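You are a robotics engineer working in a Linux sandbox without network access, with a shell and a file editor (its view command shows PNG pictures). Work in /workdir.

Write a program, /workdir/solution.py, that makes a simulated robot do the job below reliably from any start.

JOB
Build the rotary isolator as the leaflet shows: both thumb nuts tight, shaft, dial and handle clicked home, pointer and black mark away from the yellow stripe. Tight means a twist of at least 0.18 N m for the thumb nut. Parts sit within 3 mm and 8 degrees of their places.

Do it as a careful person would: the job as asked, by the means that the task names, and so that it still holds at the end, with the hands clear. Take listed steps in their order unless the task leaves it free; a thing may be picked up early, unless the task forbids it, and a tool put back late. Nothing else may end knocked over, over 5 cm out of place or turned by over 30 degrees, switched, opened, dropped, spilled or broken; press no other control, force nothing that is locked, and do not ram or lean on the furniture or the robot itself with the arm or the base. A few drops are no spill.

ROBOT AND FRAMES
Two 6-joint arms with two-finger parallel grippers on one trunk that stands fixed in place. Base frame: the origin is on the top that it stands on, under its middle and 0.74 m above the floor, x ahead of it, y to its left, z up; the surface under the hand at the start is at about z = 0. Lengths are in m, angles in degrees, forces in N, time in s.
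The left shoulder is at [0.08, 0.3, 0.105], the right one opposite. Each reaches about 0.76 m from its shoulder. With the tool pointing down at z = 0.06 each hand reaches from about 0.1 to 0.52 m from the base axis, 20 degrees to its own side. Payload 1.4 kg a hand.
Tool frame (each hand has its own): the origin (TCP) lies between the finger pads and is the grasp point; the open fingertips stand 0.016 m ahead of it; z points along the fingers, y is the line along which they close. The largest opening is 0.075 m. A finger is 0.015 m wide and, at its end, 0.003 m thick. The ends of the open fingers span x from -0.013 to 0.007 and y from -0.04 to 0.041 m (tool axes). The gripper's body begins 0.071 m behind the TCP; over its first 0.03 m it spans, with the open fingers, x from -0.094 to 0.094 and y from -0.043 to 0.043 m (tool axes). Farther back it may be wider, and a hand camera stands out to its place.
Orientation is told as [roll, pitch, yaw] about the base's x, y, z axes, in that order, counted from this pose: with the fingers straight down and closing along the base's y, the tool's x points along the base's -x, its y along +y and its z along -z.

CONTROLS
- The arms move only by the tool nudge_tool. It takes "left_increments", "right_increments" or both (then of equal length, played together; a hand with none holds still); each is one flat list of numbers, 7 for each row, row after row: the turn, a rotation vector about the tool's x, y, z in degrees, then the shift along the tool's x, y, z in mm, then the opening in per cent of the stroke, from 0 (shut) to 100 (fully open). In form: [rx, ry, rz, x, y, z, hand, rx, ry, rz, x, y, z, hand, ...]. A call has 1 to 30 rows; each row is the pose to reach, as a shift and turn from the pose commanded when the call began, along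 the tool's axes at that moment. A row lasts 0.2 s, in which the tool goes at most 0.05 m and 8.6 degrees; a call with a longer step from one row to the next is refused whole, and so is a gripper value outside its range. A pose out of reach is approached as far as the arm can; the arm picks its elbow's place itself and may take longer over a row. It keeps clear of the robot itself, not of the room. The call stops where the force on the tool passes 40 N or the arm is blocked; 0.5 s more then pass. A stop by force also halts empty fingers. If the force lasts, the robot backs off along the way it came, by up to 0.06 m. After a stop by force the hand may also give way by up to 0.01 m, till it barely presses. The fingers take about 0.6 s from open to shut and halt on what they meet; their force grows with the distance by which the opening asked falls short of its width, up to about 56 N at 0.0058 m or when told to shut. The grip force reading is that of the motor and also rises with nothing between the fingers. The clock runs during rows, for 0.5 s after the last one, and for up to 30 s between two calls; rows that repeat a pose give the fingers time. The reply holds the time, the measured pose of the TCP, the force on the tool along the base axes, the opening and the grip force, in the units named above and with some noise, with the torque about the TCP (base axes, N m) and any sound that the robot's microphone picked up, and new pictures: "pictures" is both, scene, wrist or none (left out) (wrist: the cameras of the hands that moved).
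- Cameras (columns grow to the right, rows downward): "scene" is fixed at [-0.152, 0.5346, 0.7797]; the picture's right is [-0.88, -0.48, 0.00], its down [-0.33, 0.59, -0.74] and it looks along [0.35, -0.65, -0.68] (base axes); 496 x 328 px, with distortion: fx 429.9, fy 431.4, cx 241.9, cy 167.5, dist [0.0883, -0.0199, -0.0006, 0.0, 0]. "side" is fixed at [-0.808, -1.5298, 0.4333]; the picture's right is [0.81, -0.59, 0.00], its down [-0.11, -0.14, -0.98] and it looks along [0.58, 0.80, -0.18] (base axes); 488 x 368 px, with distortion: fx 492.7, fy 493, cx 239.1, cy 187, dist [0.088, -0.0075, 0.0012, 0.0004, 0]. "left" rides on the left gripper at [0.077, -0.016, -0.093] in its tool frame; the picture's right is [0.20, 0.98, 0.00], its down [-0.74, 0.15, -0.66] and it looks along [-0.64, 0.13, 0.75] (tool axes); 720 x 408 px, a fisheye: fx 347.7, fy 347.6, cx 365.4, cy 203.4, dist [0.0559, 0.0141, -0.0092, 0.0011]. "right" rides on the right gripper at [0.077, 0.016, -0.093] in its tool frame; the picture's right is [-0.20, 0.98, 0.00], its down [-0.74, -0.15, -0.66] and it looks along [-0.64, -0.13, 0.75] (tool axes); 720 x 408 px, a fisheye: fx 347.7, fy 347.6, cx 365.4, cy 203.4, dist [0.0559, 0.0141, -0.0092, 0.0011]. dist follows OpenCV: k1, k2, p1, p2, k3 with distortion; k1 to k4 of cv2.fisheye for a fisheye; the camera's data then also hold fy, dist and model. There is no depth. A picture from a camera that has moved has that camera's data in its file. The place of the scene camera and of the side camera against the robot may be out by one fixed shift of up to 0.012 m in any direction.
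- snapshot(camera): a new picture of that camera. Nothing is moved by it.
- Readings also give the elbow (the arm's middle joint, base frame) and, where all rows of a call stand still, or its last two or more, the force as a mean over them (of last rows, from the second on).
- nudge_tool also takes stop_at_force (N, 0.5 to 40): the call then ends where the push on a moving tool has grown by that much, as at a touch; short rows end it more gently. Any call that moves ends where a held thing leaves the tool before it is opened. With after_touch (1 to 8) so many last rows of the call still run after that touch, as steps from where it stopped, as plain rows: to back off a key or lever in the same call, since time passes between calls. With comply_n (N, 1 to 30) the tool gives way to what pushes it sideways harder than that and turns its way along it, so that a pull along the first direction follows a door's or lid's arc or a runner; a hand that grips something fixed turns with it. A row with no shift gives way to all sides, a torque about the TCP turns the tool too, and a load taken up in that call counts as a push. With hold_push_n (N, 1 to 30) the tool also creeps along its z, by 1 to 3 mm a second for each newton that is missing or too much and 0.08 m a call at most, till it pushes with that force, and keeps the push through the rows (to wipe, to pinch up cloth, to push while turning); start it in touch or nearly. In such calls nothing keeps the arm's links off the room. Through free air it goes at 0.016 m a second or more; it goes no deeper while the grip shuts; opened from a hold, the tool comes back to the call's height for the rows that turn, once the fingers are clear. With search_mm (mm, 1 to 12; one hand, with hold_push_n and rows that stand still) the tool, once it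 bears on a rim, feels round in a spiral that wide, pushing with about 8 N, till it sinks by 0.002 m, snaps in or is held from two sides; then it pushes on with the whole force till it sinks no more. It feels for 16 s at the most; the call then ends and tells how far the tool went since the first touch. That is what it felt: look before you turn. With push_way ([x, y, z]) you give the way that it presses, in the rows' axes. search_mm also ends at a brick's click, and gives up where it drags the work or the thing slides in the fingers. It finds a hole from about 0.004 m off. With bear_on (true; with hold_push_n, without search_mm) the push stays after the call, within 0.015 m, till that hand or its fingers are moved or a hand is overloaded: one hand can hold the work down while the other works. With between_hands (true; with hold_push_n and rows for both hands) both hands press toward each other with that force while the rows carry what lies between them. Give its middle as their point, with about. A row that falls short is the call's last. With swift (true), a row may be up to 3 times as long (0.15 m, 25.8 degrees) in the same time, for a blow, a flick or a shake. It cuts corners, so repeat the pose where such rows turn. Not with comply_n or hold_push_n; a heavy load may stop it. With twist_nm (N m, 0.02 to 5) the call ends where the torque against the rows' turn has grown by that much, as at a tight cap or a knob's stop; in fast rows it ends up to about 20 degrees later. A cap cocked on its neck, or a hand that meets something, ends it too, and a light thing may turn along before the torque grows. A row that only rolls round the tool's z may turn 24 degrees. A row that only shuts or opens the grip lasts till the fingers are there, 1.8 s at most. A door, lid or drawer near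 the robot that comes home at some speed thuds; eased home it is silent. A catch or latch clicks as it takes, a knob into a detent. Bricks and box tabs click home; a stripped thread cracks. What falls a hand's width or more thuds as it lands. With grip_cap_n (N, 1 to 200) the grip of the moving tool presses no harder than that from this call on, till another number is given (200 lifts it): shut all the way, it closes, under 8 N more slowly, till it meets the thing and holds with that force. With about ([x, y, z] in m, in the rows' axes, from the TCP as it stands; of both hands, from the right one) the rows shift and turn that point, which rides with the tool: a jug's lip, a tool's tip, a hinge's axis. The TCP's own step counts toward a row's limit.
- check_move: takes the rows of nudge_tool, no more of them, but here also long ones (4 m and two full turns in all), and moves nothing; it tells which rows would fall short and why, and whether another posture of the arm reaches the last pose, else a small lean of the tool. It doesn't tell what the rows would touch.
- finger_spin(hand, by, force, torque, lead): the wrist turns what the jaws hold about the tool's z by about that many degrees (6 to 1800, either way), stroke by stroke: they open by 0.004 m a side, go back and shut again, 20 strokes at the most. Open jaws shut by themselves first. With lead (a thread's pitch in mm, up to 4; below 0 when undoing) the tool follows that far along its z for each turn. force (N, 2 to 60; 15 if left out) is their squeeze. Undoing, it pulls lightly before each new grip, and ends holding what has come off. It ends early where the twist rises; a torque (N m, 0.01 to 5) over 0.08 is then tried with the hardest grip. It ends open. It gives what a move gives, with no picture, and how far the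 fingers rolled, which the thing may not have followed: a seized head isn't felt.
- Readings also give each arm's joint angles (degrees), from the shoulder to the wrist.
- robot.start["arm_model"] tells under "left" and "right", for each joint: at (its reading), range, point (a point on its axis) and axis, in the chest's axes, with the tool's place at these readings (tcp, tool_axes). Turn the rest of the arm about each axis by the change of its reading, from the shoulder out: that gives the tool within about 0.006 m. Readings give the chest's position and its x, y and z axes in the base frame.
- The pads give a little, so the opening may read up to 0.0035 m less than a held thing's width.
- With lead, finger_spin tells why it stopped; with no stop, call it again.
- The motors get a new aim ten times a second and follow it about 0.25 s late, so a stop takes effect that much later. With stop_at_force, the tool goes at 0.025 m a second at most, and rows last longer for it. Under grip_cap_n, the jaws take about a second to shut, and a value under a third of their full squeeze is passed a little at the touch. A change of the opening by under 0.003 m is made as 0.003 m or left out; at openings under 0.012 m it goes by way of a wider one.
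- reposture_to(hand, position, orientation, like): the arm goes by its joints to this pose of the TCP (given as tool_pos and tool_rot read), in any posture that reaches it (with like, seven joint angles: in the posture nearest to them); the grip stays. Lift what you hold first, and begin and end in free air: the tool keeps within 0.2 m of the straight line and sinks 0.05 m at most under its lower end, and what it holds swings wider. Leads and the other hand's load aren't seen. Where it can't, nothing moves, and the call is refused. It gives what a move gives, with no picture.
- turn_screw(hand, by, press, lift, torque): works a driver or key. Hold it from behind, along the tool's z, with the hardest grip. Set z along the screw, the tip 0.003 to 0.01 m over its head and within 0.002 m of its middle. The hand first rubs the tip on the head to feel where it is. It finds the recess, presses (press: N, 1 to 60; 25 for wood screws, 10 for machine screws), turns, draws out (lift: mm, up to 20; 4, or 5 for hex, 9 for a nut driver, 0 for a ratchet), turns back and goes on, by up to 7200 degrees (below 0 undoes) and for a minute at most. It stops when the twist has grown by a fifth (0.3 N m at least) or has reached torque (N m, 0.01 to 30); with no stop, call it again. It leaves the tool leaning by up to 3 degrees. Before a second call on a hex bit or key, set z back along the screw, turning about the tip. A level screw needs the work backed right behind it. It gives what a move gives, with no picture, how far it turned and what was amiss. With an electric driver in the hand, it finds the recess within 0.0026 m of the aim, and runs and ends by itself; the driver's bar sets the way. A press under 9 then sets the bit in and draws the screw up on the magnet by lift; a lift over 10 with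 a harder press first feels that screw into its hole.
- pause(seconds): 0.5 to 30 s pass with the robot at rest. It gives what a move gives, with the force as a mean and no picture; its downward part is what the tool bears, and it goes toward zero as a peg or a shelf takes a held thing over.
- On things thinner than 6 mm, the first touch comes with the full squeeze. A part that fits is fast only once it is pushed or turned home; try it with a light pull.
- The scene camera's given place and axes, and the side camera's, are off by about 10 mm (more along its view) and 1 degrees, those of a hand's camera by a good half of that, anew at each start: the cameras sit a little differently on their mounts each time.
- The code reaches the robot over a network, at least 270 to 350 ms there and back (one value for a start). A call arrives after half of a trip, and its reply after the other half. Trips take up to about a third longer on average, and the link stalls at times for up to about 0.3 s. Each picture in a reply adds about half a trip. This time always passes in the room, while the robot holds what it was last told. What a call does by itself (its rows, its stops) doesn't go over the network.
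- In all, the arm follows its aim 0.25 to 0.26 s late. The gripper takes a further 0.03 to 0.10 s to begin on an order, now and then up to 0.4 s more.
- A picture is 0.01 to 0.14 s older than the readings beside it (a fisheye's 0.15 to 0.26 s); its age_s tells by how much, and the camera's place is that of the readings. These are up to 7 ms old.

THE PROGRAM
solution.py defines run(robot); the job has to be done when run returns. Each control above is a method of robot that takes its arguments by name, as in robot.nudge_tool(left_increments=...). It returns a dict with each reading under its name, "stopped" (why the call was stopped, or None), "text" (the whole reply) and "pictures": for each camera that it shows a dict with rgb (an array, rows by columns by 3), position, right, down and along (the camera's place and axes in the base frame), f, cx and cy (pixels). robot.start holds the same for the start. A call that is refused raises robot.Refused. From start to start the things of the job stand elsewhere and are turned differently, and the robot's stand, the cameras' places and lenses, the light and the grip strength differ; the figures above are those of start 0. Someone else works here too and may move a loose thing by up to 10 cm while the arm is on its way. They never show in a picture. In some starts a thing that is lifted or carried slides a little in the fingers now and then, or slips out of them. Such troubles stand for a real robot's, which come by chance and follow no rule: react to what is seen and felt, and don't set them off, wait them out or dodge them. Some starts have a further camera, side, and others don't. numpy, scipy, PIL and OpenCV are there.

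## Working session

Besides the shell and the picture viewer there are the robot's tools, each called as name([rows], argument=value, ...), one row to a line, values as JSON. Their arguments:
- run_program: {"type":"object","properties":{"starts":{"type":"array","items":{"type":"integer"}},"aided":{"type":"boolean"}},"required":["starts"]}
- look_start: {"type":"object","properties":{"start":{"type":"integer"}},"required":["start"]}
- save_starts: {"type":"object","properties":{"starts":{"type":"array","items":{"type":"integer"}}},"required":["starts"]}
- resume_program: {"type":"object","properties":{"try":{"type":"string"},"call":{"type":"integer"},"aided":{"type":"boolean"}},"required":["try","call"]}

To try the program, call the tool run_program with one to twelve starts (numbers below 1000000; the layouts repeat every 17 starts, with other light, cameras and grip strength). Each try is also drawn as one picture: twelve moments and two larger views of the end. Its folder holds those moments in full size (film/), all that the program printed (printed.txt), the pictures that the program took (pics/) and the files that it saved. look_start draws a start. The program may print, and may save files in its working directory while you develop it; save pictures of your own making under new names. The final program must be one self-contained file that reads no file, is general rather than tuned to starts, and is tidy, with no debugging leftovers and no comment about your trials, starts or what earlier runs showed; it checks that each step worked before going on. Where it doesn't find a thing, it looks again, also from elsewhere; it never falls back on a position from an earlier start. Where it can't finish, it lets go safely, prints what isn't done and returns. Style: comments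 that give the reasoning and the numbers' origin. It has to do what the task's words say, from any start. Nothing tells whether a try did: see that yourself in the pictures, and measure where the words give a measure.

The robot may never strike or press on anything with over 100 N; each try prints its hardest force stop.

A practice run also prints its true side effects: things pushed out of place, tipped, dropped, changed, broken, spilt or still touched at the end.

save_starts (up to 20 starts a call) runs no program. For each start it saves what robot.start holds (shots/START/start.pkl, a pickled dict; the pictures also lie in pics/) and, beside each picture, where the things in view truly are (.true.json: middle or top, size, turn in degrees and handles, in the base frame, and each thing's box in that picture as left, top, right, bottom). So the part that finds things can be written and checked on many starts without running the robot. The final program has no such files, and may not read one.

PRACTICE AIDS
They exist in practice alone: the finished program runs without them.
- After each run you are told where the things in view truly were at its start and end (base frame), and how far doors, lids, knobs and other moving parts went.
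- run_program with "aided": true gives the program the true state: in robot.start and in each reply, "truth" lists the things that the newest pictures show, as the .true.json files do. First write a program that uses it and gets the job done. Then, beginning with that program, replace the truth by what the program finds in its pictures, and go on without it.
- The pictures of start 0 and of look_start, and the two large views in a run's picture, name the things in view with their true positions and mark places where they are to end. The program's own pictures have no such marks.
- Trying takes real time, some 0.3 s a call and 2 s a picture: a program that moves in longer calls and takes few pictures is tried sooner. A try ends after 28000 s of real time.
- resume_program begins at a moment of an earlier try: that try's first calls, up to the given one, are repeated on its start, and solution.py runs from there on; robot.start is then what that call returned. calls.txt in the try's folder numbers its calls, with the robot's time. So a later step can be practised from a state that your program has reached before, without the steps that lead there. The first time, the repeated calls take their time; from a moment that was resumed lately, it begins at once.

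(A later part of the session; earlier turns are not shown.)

```bash
cd /workdir/dev; wc -l src/*.py; cat build.sh; cat src/h_job.py
```

```text
    99 src/a_maths.py
   233 src/b_shapes.py
   205 src/c_arm.py
   235 src/d_picture.py
   433 src/e_world.py
   361 src/f_moves.py
   333 src/g_hands.py
   257 src/h_job.py
   113 src/i_nuts.py
    70 src/j_run.py
  2339 total
#!/bin/bash
cd /workdir/dev; cat src/*.py > sol.py


# --------------------------------------------------------------------------- the job

# Heights on the base, as close pictures of the built-in parts give them.
SHAFT_FOOT, STACK_FOOT, PLATE_TOP, DIAL_FOOT, SHAFT_TOP = 9.5, 15.0, 69.0, 69.5, 104.0
SNAP_PARTS = ("shaft", "dial", "handle")
PITCH, THREAD_START = 1.0, 7.0                  # an M6 nut slides on till it is 7 mm over the plate


class Step:
    """One part to fit: its seat on the base, and the heights of its foot, falling, at which it
    meets something that it has to pass over or go into."""

    def __init__(self, kind, x, y, z, entries):
        self.kind, self.seat, self.entries = kind, shift(x, y, z), [e - z for e in entries]
        self.thing, self.rests = None, None
        self.failed = []                        # headings of the grips with which it did not go in


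def leaflet_steps():
    steps = [Step("shaft", 0, 0, SHAFT_FOOT, [BLOCK_TOP])]
    for level, colour in enumerate(("brown", "black", "grey")):
        z = STACK_FOOT + level * DECK_HEIGHT
        steps += [Step(f"{colour} deck", 0, 0, z, [SHAFT_TOP, STUD_TOP]),
                  Step("cam", 0, 0, z + DECK_FLOOR, [SHAFT_TOP]),
                  Step("bridge", 0, SLOT_Y - 0.5, z + DECK_FLOOR, [])]
    return steps + [Step("end plate", 0, 0, STACK_FOOT + 3 * DECK_HEIGHT, [SHAFT_TOP, STUD_TOP]),
                    *[Step("nut", x, 0, PLATE_TOP + THREAD_START, [STUD_TOP]) for x in (-STUD_X, STUD_X)],
                    Step("dial", 0, 0, DIAL_FOOT, [SHAFT_TOP]),
                    Step("handle", 0, 0, DIAL_FOOT + 24, [SHAFT_TOP])]


class Builder(Handler):
    """Fetches the parts and fits them onto the base."""

    def __init__(self, robot):
        super().__init__(robot)
        self.steps = leaflet_steps()

    def rise_over(self, step):
        """Height over its seat from which a part comes straight down."""
        top = STUD_TOP if step.kind in ("shaft", "bridge", "nut") else SHAFT_TOP
        return top + 12 - step.seat[2, 3]

    def fitting_costs(self, step, tools, widths, needed):
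        """Cost of fitting the part with the tool at each of these poses in its frame, and the
        seat for each: the cheapest of the turns at which the part is the same.  A part that snaps
        needs room to be pressed; a bridge drops the last bit if the fingers stand on its rim."""
        above = 1.5 if step.kind == "bridge" else -2.0 * (step.kind in SNAP_PARTS)
        period = PERIOD.get(step.kind, 2 * np.pi)
        seats = step.seat @ pose(np.outer(np.arange(0, 2 * np.pi - 0.01, period), UP))
        goals = (self.base.world @ shift(z=above) @ seats[:, None] @ tools).reshape(-1, 4, 4)
        openings = np.tile(np.asarray(widths) + LET_GO, len(seats))
        loose = [t for t in self.found() if t.kind == step.kind and t.parent is None]
        costs = self.descents(self.fitter, goals, self.rise_over(step), openings, needed, loose, upright=True).reshape(len(seats), -1)
        return costs.min(0), seats[costs.argmin(0)]

    @property
    def fitter(self):
        return min(self.arms, key=lambda arm: norm(arm.shoulder - self.base.middle))

    def wanted_grips(self, step):
        """The grips with which the part can be fitted, with their costs."""
        choice = GRIPS[step.kind]
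        for needed in (0.8, -0.7):
            costs = self.fitting_costs(step, np.array([g.tool for g in choice]), [g.width for g in choice], needed)[0]
            if np.isfinite(costs).any():
                return {g: c + 2 * step.failed.count(g.key[1]) for g, c in zip(choice, costs) if c < np.inf}
        raise Trouble(f"the hand can't bring the {step.kind} to its place")

    def loose_part(self, kind):
        """A part of this kind that is not built in yet; it is searched for if need be."""
        def candidates():
            return [t for t in self.found() if t.kind == kind and t.parent is not self.base]

        if not candidates():
            self.look_for(candidates, next(t.last for t in self.missing() if t.kind == kind))
        if not candidates():
            raise Trouble(f"the {kind} is nowhere to be seen")
        return min(candidates(), key=lambda t: (t.parent is None, norm(t.middle - self.base.middle)))

    def take_stock(self):
        """Look for loose things that are no longer where they were: they may now be in the way."""
        self.drop_doubtful()
        for thing in self.missing():
            if thing.pose is None and not thing.sought:
                thing.sought = True
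                self.look_for(lambda: thing.pose is not None, thing.last)
        if self.base.pose is None:
            raise Trouble("the base is nowhere to be seen")

    def fetch(self, step):
        """Get the part into the fitting hand in such a way that it can be fitted; returns the seat.
        After three tries with one hold, the part is set down and taken anew."""
        arm = self.fitter
        for _ in range(6):
            thing, wanted = self.loose_part(step.kind), self.wanted_grips(step)
            if thing.parent is arm:
                cost, seat = self.fitting_costs(step, invert(thing.pose)[None], [arm.width + 1.5], -1.5)
                arm.tries += 1
                if cost[0] < np.inf and thing.misses < 3 and arm.tries <= 3:
                    return seat[0]
                step.failed += [arm.grip.key[1]] * (arm.tries > 1)
            elif thing.parent is None and len(thing.tried) < 3:
                best = self.best_grips(arm, thing, list(wanted), list(wanted.values()))
                self.log("fetch", None, None, step.kind, *[(g.key, round(c, 1)) for c, g in best])
                if best:
                    self.pick(arm, thing, best[0][1])
                    continue
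            self.move_over(thing, arm, wanted)
        raise Trouble(f"no fit grip on the {step.kind} was got")

    def over(self, arm, seat, height):
        """Pose of the tool with its part this high over the seat."""
        return self.base.world @ shift(z=height) @ seat @ invert(arm.held.pose)

    def offset(self, thing, seat):
        """How far a part is from its seat, as a twist."""
        return untwist(invert(self.base.world @ seat) @ thing.world)

    def sees_base(self, arm, picture):
        return any(t.parent is self.base for t in self.fits) or self.refind(arm, picture, self.base, (4, 4, 0), (0, 0, 4))

    def find_base(self, arm, picture):
        if not self.sees_base(arm, picture):
            raise Trouble("the base can't be made out")

    def bring_over(self, arm, step, seat):
        """Carry the part over its seat, making sure of it and of the base.  A wide part hides
        the base, so that is first looked at from beside, best on the camera's side of the hand."""
        rise, side = self.rise_over(step), np.sign(arm.mount[1, 3])
        for aside in (-55, 80, -90) if "deck" in step.kind or step.kind == "end plate" else (0, -45, 45):
            goal = self.over(arm, seat, rise) @ shift(y=aside * side)
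            q, reached = arm.approach(goal)
            if reached and self.gap(arm, q[None])[0] > 3:
                picture = self.travel(arm, goal)
                self.check_load(arm)
                if self.sees_base(arm, picture):
                    return self.slide(arm, self.over(arm, seat, rise), step=15.0, still=1)
        raise Trouble("the base can't be made out")

    def close_in(self, arm, seat, height):
        """Come down to this height over the seat and look.  The last corrections are made on the
        way down, so that the joints that carry the descent keep to one side of their friction.
        A bridge has only 2.5 mm to pass the cam, so it comes down farther out."""
        thing = arm.held
        foot = place(thing.pose, thing.shape.corners[thing.shape.corners[:, 2] == 0])
        wide = shift(y=-2.5 * (thing.kind == "bridge")) @ seat
        self.slide(arm, self.over(arm, wide, height + 7), step=8.0, still=1)
        self.settle(arm, self.over(arm, wide, height + 5), foot, 1.0, tries=1)
        self.look(arm)
        self.check_load(arm)
        for above in (3.5, 2, 1, 0.3, 0):
            off = self.settle(arm, self.over(arm, wide if above > 3 else seat, height + above), foot, 0.5, tries=1)
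            if off < 0.6 and above < 3 or arm.bears:
                break

    def feel_in(self, arm, force=4.0, reach=3.0):
        """Let the robot feel round for the way in; it then pushes on as far as the part goes."""
        lower = arm.chain(arm.solve(shift(z=-10) @ arm.tool, arm.q)[0])[0]
        way = (invert(arm.read) @ lower)[:3, 3]
        arm.play(arm.q[None], still=1, hold_push_n=force, search_mm=reach, push_way=(way / norm(way)).round(4).tolist())
        self.log("feel", None, None, arm.force, arm.reply["text"])

    def look_again(self, arm):
        """Measure where the part has got to; its push may have moved the loose base."""
        self.belief.loosen(self.base, "pose", np.diag(spreads((1, 1, 0), (0, 0, 1)) ** 2))
        self.look(arm)
        self.check_load(arm, seen=False)

    def lower(self, arm, step, seat):
        """Thread the part over or into what it meets, down to its seat."""
        def height():
            self.log("at", None, None, self.offset(arm.held, seat) * [1, 1, 1, 57.3, 57.3, 57.3])
            # What the links have given under a load since the last picture isn't in the readings.
            return self.offset(arm.held, seat)[2] + GIVE * max(arm.force[2] - arm.force_looked[2], 0)

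        for entry in step.entries:
            if height() > entry + 1:
                self.close_in(arm, seat, entry + 1.5)
                self.sink(arm, self.over(arm, seat, max(entry - 4.5, -0.5)), 1.3)
            if height() > entry - 2.2:
                self.feel_in(arm)
                self.look_again(arm)
            if height() > entry - 1.7:
                raise Trouble(f"the {step.kind} does not go on")
        if height() > 7:
            self.sink(arm, self.over(arm, seat, 4), 3.0)
        self.sink(arm, self.over(arm, seat, 0), 1.3)
        if height() > (4 if step.kind == "nut" else 9):
            raise Trouble(f"the {step.kind} sticks on its way down")

    def slot_in(self, arm, seat):
        """Put a bridge into its slot, whose 3 mm rim is too low for that search.  A picture tells
        whether it has passed the rim, on which the fingertips may then stand; if not, places
        round about are tried."""
        for x, y in ((0, 0), (0, 0.8), (0, -0.8), (0.8, 0), (-0.8, 0), (0, 0)):
            aim = shift(x, y) @ seat
            self.close_in(arm, aim, 4.5)
            self.sink(arm, self.over(arm, aim, -0.7), 1.3)
            self.look_again(arm)
            off = self.offset(arm.held, seat)
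            self.log("slot", None, None, off * [1, 1, 1, 57.3, 57.3, 57.3])
            tips = off[2] + place(invert(arm.held.pose), PAD_POINTS)[:, 2].min()
            if off[2] < 1.3 or (off[2] < 2.1 or tips < 4.2) and norm(off[:2]) < 1:
                return
        raise Trouble("the bridge does not go into its slot")

    def press_home(self, arm):
        """Press harder and harder till the part snaps in; the arm gives about 1 mm for 3 N."""
        start = arm.tool
        for depth in (4, 7, 9, 11, 13, 15):
            ran = arm.play(arm.solve(shift(z=-depth) @ start, arm.q)[0][None], still=1, pressing=True)
            self.log("press", None, None, depth, arm.tool[:3, 3] - start[:3, 3], arm.force, arm.reply["text"])
            if "snap" in arm.heard or not ran or arm.force[2] > 32:
                break
        arm.play(arm.q[None], still=1)
        if "snap" not in arm.heard:
            raise Trouble(f"the {arm.held.kind} does not click home")

    def fit(self, arm, step, seat):
        thing = arm.held
        self.bring_over(arm, step, seat)
        arm.heard = ""
        if step.kind == "bridge":
            self.slot_in(arm, seat)
        else:
            self.lower(arm, step, seat)
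        if step.kind in SNAP_PARTS:
            self.press_home(arm)
        clear = self.over(arm, seat, self.rise_over(step))
        step.thing, step.rests = thing, seat
        self.let_go(arm, 22 * UP, self.base, seat, (0.6, 0.6, 1.0), (1, 1, 2))
        self.slide(arm, clear, step=12.0)

    def inspect(self, arm, step):
        """See that a part has stayed in its seat.  One that has not counts as loose again."""
        thing, picture, traces = step.thing, self.look(arm), []
        for _ in range(3):
            if picture is None or self.refind(arm, picture, thing, 3, 8):
                break
            fit, telling = self.measure(arm, picture, thing)
            traces += [fit.grade] * telling if fit else []
            picture, _ = self.view(arm, thing.middle[None], np.ones(1), farthest=300)
        off = self.offset(thing, step.rests)
        self.log("fitted", None, None, thing in self.fits, off * [1, 1, 1, 57.3, 57.3, 57.3], traces)
        if thing.kind == "nut":                 # it may have turned and gone on down
            off[2:] = max(off[2], 0), 0, 0, 0
        if thing not in self.fits and traces and max(traces) < 0.36:
            self.lose(thing)
        elif thing in self.fits and (norm(off[:3]) > 2.8 or norm(off[3:]) > 7 * DEG):
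            self.put(thing, None, thing.world, 1.5, 3)
        else:
            return
        step.thing = None
        raise Trouble(f"the {thing.kind} is not in its seat")
```

```bash
cd /workdir/dev; cat src/g_hands.py
```

```text
# --------------------------------------------------------------------------- picking and placing

PAD_POINTS = np.array([(x, 0, z) for x in np.linspace(-7, 6.5, 10) for z in np.linspace(-8, TIP_Z + 0.5, 25)])
SPARE = 16.0                                    # how much wider than a part the fingers come down
LET_GO = 4.5                                    # and how much wider they leave it


class Grip:
    """A way to hold a part: `held` is the tool's pose in the part's frame.  The camera's side of
    the hand faces `heading`, and the hand leans to that side by `lean`.  The pads cover the part
    from height `low` to `high`, with the middle of what they cover at `x`.  The hand comes to
    the pose `tool`; if that is `askew`, `aside` or `rolled`, the closing fingers set the part right."""

    def __init__(self, x, heading, lean, width, low, high, cost, askew=0, aside=0, rolled=0):
        turned = pose((np.pi, 0, 0)) @ pose((0, -lean * DEG, 0))
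        pad = place(turned, PAD_POINTS)
        lift = low - pad[:, 2].min()
        middle = pad[pad[:, 2] + lift < high, 0].mean()
        self.held = shift(x, yaw=heading * DEG) @ shift(-middle, 0, lift) @ turned
        self.tool = (shift(x, 0, low, (heading + askew) * DEG) @ pose((rolled * DEG, 0, 0))
                     @ shift(-middle, aside, lift - low) @ turned)
        self.width, self.low, self.rough = width, low, bool(askew or aside or rolled)
        self.opening = min(width + SPARE, STROKE)
        self.cost = cost + abs(lean) / 25 + abs(askew) / 20 + abs(aside) / 4 + abs(rolled) / 8
        self.key = (x, heading, lean, askew, aside, rolled)

    def narrow(self, shape):
        """Take the least opening that passes the part by 3.2 mm, with the lower fingertip at least
        2 mm over the table.  Returns whether there is one that leaves enough of the part to hold."""
        for self.opening in np.arange(STROKE, self.width + 6, -8.0)[::-1]:
            lift = max(2 - place(self.tool, hand_points(self.opening))[:, 2].min(), 0)
            tool = shift(z=lift) @ self.tool
            if hand_distance(place(invert(tool), shape.hull_points), self.opening).min() > 3.2:
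                self.tool = tool
                return lift < 3
        return False


def grips(headings, width, low, high, x=0.0, cost=0.0, leans=(0, 10, 20, 30, 45, -10, -20, -30), ways=((),)):
    return [Grip(x, heading, lean, width, low, high, cost, *way) for heading, lean, way in itertools.product(headings, leans, ways)]


# A deck is taken by an end block, since its floor is thin, and best with its length toward the
# camera.  The fingertips stay 3.5 mm or more over whatever the part rests on.  The steep leans
# are for parts that lie very near a shoulder or very far from it.
DECK_GRIPS = [g for s in (1, -1) for g in grips([90 + 90 * s], 56, 5, 16, 37 * s)
              + grips([90 - 90 * s], 56, 5, 16, 37 * s, cost=3)]
GRIPS = {
    "shaft": grips((0, 90, 180, 270), 7.6, 32, 94, leans=(0, 10, 20, 30, -10, -20)),
    "brown deck": DECK_GRIPS, "black deck": DECK_GRIPS, "grey deck": DECK_GRIPS,
    "end plate": grips((0, 180), 56, 3.5, 13) + [g for x in (-15, 15) for g in grips((0, 180), 56, 3.5, 13, x, 1.5)],
    "cam": grips((90, 270), 19, 3.5, 11) + grips((0, 180), 26, 3.5, 11, cost=0.5),
    "bridge": grips((90, 270), 36, 4.1, 8.9) + grips((90, 270), 36, 4.1, 8.9, leans=(25, 35, 40))
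    + grips((0, 180), 8.9, 4.1, 8.9),
    "nut": grips(range(0, 360, 30), 25.2, 3.8, 13, leans=(0, 15, 30, 45, -15, -30)),
    "dial": grips((0, 90, 180, 270), 56, 15.5, 24),
    "handle": grips((90, 270), 12, 15, 29) + grips((45, 90, 135, 225, 270, 315), 38, 3.5, 12, cost=2)
    + grips((0, 180), 38, 3.5, 12, cost=1),
}


@functools.cache
def rough_grips(kind):
    """Further grips that do for bringing a part out of a corner."""
    def ways(headings, width, low, high, xs=(0,), askew=(0,), aside=(0,), rolled=(0,)):
        more = list(itertools.product(askew, aside, rolled))
        return [g for x in xs for g in grips(headings, width, low, high, x, 2, (-35, -25, -12, 0, 25, 42), more)]

    if kind == "shaft":
        found = ways((0, 90, 180, 270), 7.6, 32, 94, askew=(-30, -15, 15, 30))
    elif kind == "cam":
        found = [g for h in range(0, 360, 20) for g in ways([h], norm(np.array([26 * np.cos(h * DEG), 19 * np.sin(h * DEG)])),
                                                            3.5, 11, aside=(-14, 0, 14))]
    elif kind == "bridge":
        found = (ways((0, 180), 8.9, 3.3, 8.9, (-13, 0, 13), range(-60, 61, 15), rolled=(-15, 0, 15))
                 + ways((90, 270), 36, 3.6, 8.9))
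    elif kind == "nut":
        found = ways(range(0, 360, 30), 25.2, 3.8, 13, aside=(-14, 0, 14))
    elif kind == "handle":
        found = (ways(range(0, 360, 20), 38, 3.5, 12, aside=(-11, 0, 11))
                 + ways((90, 270), 12, 15, 29, askew=range(-45, 46, 15), rolled=(-15, 0, 15)))
    elif kind == "dial":
        found = ways((0, 90, 180, 270), 56, 14, 24, (-15, 0, 15), (-15, 0, 15))
    else:
        # The higher grips keep the fingertips over the base's plate, should a part lie beside it.
        found = (ways((0, 180), 56, 3.5, 5, (-39, 39), (-15, 0, 15)) + ways((0, 180), 56, 9.2, 13, (-15, 0, 15)) if kind == "end plate"
                 else [g for low in (5, 9.5) for g in ways((0, 180), 56, low, 16, (-39, 39), (-15, 0, 15))])
    return [g for g in found if g.narrow(SHAPES[kind])]


class Handler(Mover):
    """Takes parts from the table and sets them down."""

    def descents(self, arm, tools, rise, opening, needed, ignore=(), load=None, upright=False):
        """Cost of coming from `rise` away onto each of the tool poses, along the fingers or else
        `upright`, with at least the `needed` gap to the things; infinite where that can't be done."""
        cost = np.zeros(len(tools))
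        rise, opening = np.broadcast_arrays(rise, opening, cost)[:2]
        if len(tools) > LOT:
            return in_lots(lambda i: self.descents(arm, tools[i], rise[i], opening[i], needed, ignore, load, upright),
                           np.arange(len(tools)))
        q, back = arm.solve(tools)[0], rise[:, None] * (UP if upright else -tools[:, :3, 2])
        for share in (0, 1, 0.15, 0.4, 0.7):
            for width in np.unique(opening[np.isfinite(cost)]):
                i = np.flatnonzero(np.isfinite(cost) & (opening == width))
                at = pose(at=share * back[i]) @ tools[i]
                there, reached = arm.solve(at, q[i])
                # Leave the joints some play, for a closer look will shift the pose a little.
                play = np.minimum(there - arm.low, arm.high - there).min(1) / DEG
                cost[i[~reached | (play < 1)]] = np.inf
                keep = np.isfinite(cost[i])
                if keep.any():
                    i, at, there, play = i[keep], at[keep], there[keep], play[keep]
                    room = self.room_gap(arm, there, width, load, parked=True)
                    near = self.things_gap(at, width, ignore, load) - needed
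                    floor = place(at, BODY_POINTS)[..., 2].min(1) - 8
                    worst = np.minimum(np.minimum(room, near), floor)
                    cost[i] += np.where(worst < 0, np.inf, 0.6 / (1 + np.abs(worst) / 2) + 0.6 / play
                                        + 1 / (1 + (room / 6) ** 2))
        return cost

    @staticmethod
    def rise_for(thing, grip):
        return thing.shape.top - grip.low + 22

    def grip_costs(self, arm, thing, places, choice, loaded=False):
        """Cost of each grip (columns) on the thing if it stood at each of the places (rows)."""
        tools = (places[:, None] @ np.array([g.held if loaded else g.tool for g in choice])).reshape(-1, 4, 4)
        rise, opening, own = np.tile([(self.rise_for(thing, g), g.opening, g.cost) for g in choice], (len(places), 1)).T
        return (self.descents(arm, tools, rise, opening, 3.0, [thing]) + own).reshape(len(places), -1)

    def best_grips(self, arm, thing, choice, added=0.0, count=1):
        """The cheapest grips on a thing where it lies, each with its cost.  A grip that has
        failed on this thing costs more, and so do those from the same side."""
        costs = self.grip_costs(arm, thing, thing.world[None], choice)[0] + added
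        costs += [sum(1.5 + 2 * (key == g.key) for side, key in thing.tried if (side, key[1]) == (arm.side, g.key[1]))
                  for g in choice]
        return [(costs[i], choice[i]) for i in np.argsort(costs)[:count] if costs[i] < np.inf]

    def travel(self, arm, goal, **options):
        """Go by a free route to a pose of the tool, and take a picture there."""
        self.rest(self.other(arm))
        q, reached = arm.approach(goal)
        corners = (self.route(arm, q, search=200) or self.route(arm, q, 7.0, 200)) if reached else None
        if corners is None:
            raise NoWay(f"the {arm.side} arm finds no free way")
        return self.follow_route(arm, corners, look=True, **options)

    def slide(self, arm, goal, step=8.0, **options):
        """Go straight to a pose of the tool, by `step` a row."""
        path = arm.line(goal, step)
        if path is None:
            raise Trouble(f"the {arm.side} arm is at the end of its reach")
        return self.step(arm, path, **options)

    def settle(self, arm, goal, points, within, tries=4):
        """Work off what friction leaves of a move, till these points of the tool's frame are
        sideways within so many millimetres of where they are at the goal."""
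        for attempt in range(tries + 1):
            off = norm((place(arm.tool, points) - place(goal, points)) * [1, 1, 0.4]).max()
            self.log("settle", None, None, off, untwist(invert(goal) @ arm.tool) * [1, 1, 1, 57, 57, 57])
            if off < within or attempt == tries or arm.bears:
                return off
            self.step(arm, arm.between(arm.q, arm.eased(arm.solve(goal, arm.q)[0]), pace=0.2), still=1)

    def lose(self, thing):
        """Note that a thing is not where it was thought to be."""
        for arm in self.arms:
            if arm.held is thing:
                arm.held = None
        thing.last, thing.parent, thing.pose, thing.tried = thing.world[:3, 3], None, None, []

    def confirm(self, arm, picture, thing):
        """Make sure of a loose thing in a picture from just above it."""
        if not self.refind(arm, picture, thing, (6, 6, 0), (0, 0, 10)):
            self.lose(thing)
            raise Trouble(f"the {thing.kind} is no longer where it was seen")

    def hover(self, arm, thing, grip):
        """Bring the open fingers over a part and make sure of it, and of the way down to it."""
        if arm.opening > grip.opening + 3:
            self.step(arm, arm.q[None], still=2, opening=grip.opening)
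        for _ in range(3):
            aimed = thing.world
            above = aimed @ grip.tool @ shift(z=-self.rise_for(thing, grip))
            self.confirm(arm, self.travel(arm, above, opening=grip.opening), thing)
            if self.grip_costs(arm, thing, thing.world[None], [grip])[0, 0] == np.inf:
                break
            change = untwist(invert(aimed) @ thing.world)
            if norm(change[:3]) < 8 and norm(change[3:]) < 8 * DEG:
                if self.allowed(arm, [arm.q, arm.solve(thing.world @ grip.tool, arm.q)[0]]):
                    return
                break
        raise Trouble(f"the {thing.kind} can't be taken from this side")

    def pick(self, arm, thing, grip):
        """Take a part from the table, coming and going along the fingers."""
        rise = self.rise_for(thing, grip)
        tips = np.array([[0, s * grip.width / 2, TIP_Z] for s in (1, -1)])

        def goal(back=0.0):
            return thing.world @ grip.tool @ shift(z=-back)

        thing.tried.append((arm.side, grip.key))
        self.hover(arm, thing, grip)
        # Half way down the picture is sharper, and the fingers still stand over the part.
        self.slide(arm, goal(rise - 16), still=1)
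        self.settle(arm, goal(rise - 16), tips, 1.5, tries=1)
        self.confirm(arm, self.look(arm), thing)
        self.slide(arm, goal(1.0), step=6.0, still=1)
        if self.settle(arm, goal(), tips, 0.7, tries=3) > 2.5:
            raise Trouble(f"the fingers don't get down round the {thing.kind}")
        self.step(arm, arm.q[None], still=5, opening=0.0)
        self.log("shut", None, None, arm.opening, arm.reply[f"{arm.side}_grip_force"])
        if not grip.width - 4.5 < arm.opening < grip.width + 2.5:
            self.step(arm, arm.q[None], still=4, opening=grip.opening)
            self.slide(arm, goal(rise))
            self.belief.loosen(thing, "pose", np.diag(spreads((4, 4, 0), (0, 0, 8)) ** 2))
            raise Trouble(f"the fingers did not close on the {thing.kind} as they should")
        # The closing fingers centre the part and turn it square to them.
        off, thing.taken_from = untwist(invert(arm.tool) @ thing.world @ grip.tool), thing.world
        self.put(thing, arm, twist(off * [1, 0, 1, 0, 1, 0]) @ invert(grip.held), (0.7, 0.4, 0.7), (0.7, 1.0, 1.5))
        if grip.rough:
            self.belief.loosen(thing, "pose", np.diag(spreads((3, 3, 1.5), (4, 4, 12)) ** 2))
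        arm.held, arm.width, arm.grip, arm.tries, thing.grade = thing, arm.opening, grip, 0, 1.0
        self.slide(arm, arm.tool @ shift(z=-max(rise - 10, 26)), look=True)
        self.check_load(arm)

    def check_load(self, arm, seen=True):
        """Make sure that a part is still in the fingers, and that the last picture showed it."""
        thing = arm.held
        if arm.opening < arm.width - 3:
            self.lose(thing)
            raise Trouble(f"the {thing.kind} slipped out of the fingers")
        self.log("held", None, None, untwist(thing.pose) * [1, 1, 1, 57.3, 57.3, 57.3])
        if seen and thing not in self.fits:
            raise Trouble(f"the {thing.kind} can't be made out in the fingers")

    def let_go(self, arm, away, parent, at, mm, degrees):
        """Open a little, note where the part stays, and go straight away; returns a picture."""
        thing, arm.held = arm.held, None
        self.put(thing, parent, at, mm, degrees)
        self.step(arm, arm.q[None], still=3, opening=arm.width + 1.5 + LET_GO)
        return self.slide(arm, pose(at=away) @ arm.tool, look=True)

    def sink(self, arm, goal, step):
        """Lower a part straight to a pose of the tool, or till it bears on something.  Friction
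        may leave the arm short with no force on it, and it is then aimed lower; it may also feign
        a touch, so the arm goes on after a stop as long as it gets anywhere."""
        path, lower = arm.line(goal, step), 0.0
        if path is None:
            raise Trouble(f"the {arm.side} arm is at the end of its reach")
        while path is not None:
            before = arm.tool[2, 3]
            ran = arm.play(path, still=1, pressing=True, stop_at_force=14)
            self.log("sink", None, None, arm.tool[:3, 3] - goal[:3, 3], arm.force, str(arm.reply["stopped"])[:20])
            self.check_load(arm, seen=False)
            lower += 1.5 * ran
            if arm.bears or arm.tool[2, 3] < goal[2, 3] + 1 or lower > 5 or not ran and before - arm.tool[2, 3] < 2:
                return
            path = arm.solve(shift(z=-lower) @ goal, arm.q)[0][None] if ran else arm.line(goal, step)

    def set_down(self, arm, at):
        """Stand the held part on the table; by touch from higher up, if it can't be made out.
        If no way leads to the place, it goes back where it was taken."""
        thing = arm.held

        def goal(back):
            return at @ invert(thing.pose) @ shift(z=-back)

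        try:
            self.travel(arm, goal(45 if thing.misses else 24))
            thing.tried = []
        except NoWay:
            at = thing.taken_from
            self.travel(arm, goal(24))
        self.check_load(arm, seen=False)
        if not thing.misses:
            self.slide(arm, goal(5), step=5.0, still=1)
            self.settle(arm, goal(5), place(thing.pose, thing.shape.corners), 1.5, tries=2)
        self.sink(arm, goal(-1), 1.5)
        stands, away = shift(*thing.world[:2, 3], yaw=yaw_of(thing.world)), -(thing.shape.top + 20) * arm.tool[:3, 2]
        self.confirm(arm, self.let_go(arm, away, None, stands, (2, 2, 0.15), (0.1, 0.1, 3)), thing)

    def free_places(self, thing, count=500):
        """Poses on the bare table before the robot, with room for the fingers round the thing."""
        cells = CHART[self.table]
        reach = np.min([norm(cells - a.shoulder) for a in self.arms], axis=0)
        cells = cells[(reach < 480) & (reach > 170) & (norm(cells) > 160) & (cells[:, 0] > 90)]
        places = pose(np.outer(self.random.uniform(-np.pi, np.pi, count), UP), self.random.choice(cells, count))
        corners = place(places, thing.shape.ring)
        room = np.minimum(FIXTURES.distance(corners + UP).min(1),
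                          -(corners[..., :2] @ self.fences[:, :2].T + self.fences[:, 2]).max((1, 2)))
        if self.leaflet is not None:
            room = np.minimum(room, LEAFLET.distance(place(invert(self.leaflet), corners + UP)).min(1))
        for other in self.found():
            if other is not thing:
                room = np.minimum(room, self.part_gap(invert(other.world) @ places, thing.shape, other.shape))
        return places[room > 22]

    def move_over(self, thing, taker, wanted):
        """Bring a part to a place where the taker gets it by one of the `wanted` grips (with
        their costs), or failing that nearer to the base."""
        places = self.free_places(thing)
        after = 50 + norm(places[:, :3, 3] - self.base.world[:3, 3]) / 10
        after = np.minimum(after, (self.grip_costs(taker, thing, places, list(wanted)) + list(wanted.values())).min(1))
        after += norm(places[:, :3, 3] - thing.world[:3, 3]) / 400
        places, after = places[np.argsort(after)], np.sort(after)
        if thing.parent is None:
            options = []
            for choice in (GRIPS[thing.kind], rough_grips(thing.kind)):
                if min((o[0] for o in options), default=np.inf) > 6:
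                    options += [(cost, arm, g) for arm in self.arms for cost, g in self.best_grips(arm, thing, choice, count=5)]
        else:
            low = place(invert(thing.pose), PAD_POINTS)[:, 2].min()
            grip = Grip(0, 0, 0, thing.parent.width + 1.5, low, low + 99, 0)
            grip.held = invert(thing.pose)
            options = [(0.0, thing.parent, grip)]
        best = (np.inf,)
        for cost, arm, grip in sorted(options, key=lambda o: o[0]):
            if len(places) and cost + after[0] < best[0]:
                total = cost + after + self.grip_costs(arm, thing, places, [grip], loaded=True)[:, 0]
                if total.min() < best[0]:
                    best = total.min(), arm, grip, places[total.argmin()]
        if best[0] == np.inf:
            raise Trouble(f"no hand can get at the {thing.kind}")
        _, arm, grip, at = best
        self.log("move", None, None, thing.kind, arm.side, grip.key, best[0], at[:2, 3], yaw_of(at) / DEG)
        if arm.held is not thing:
            self.pick(arm, thing, grip)
        self.set_down(arm, at)
```

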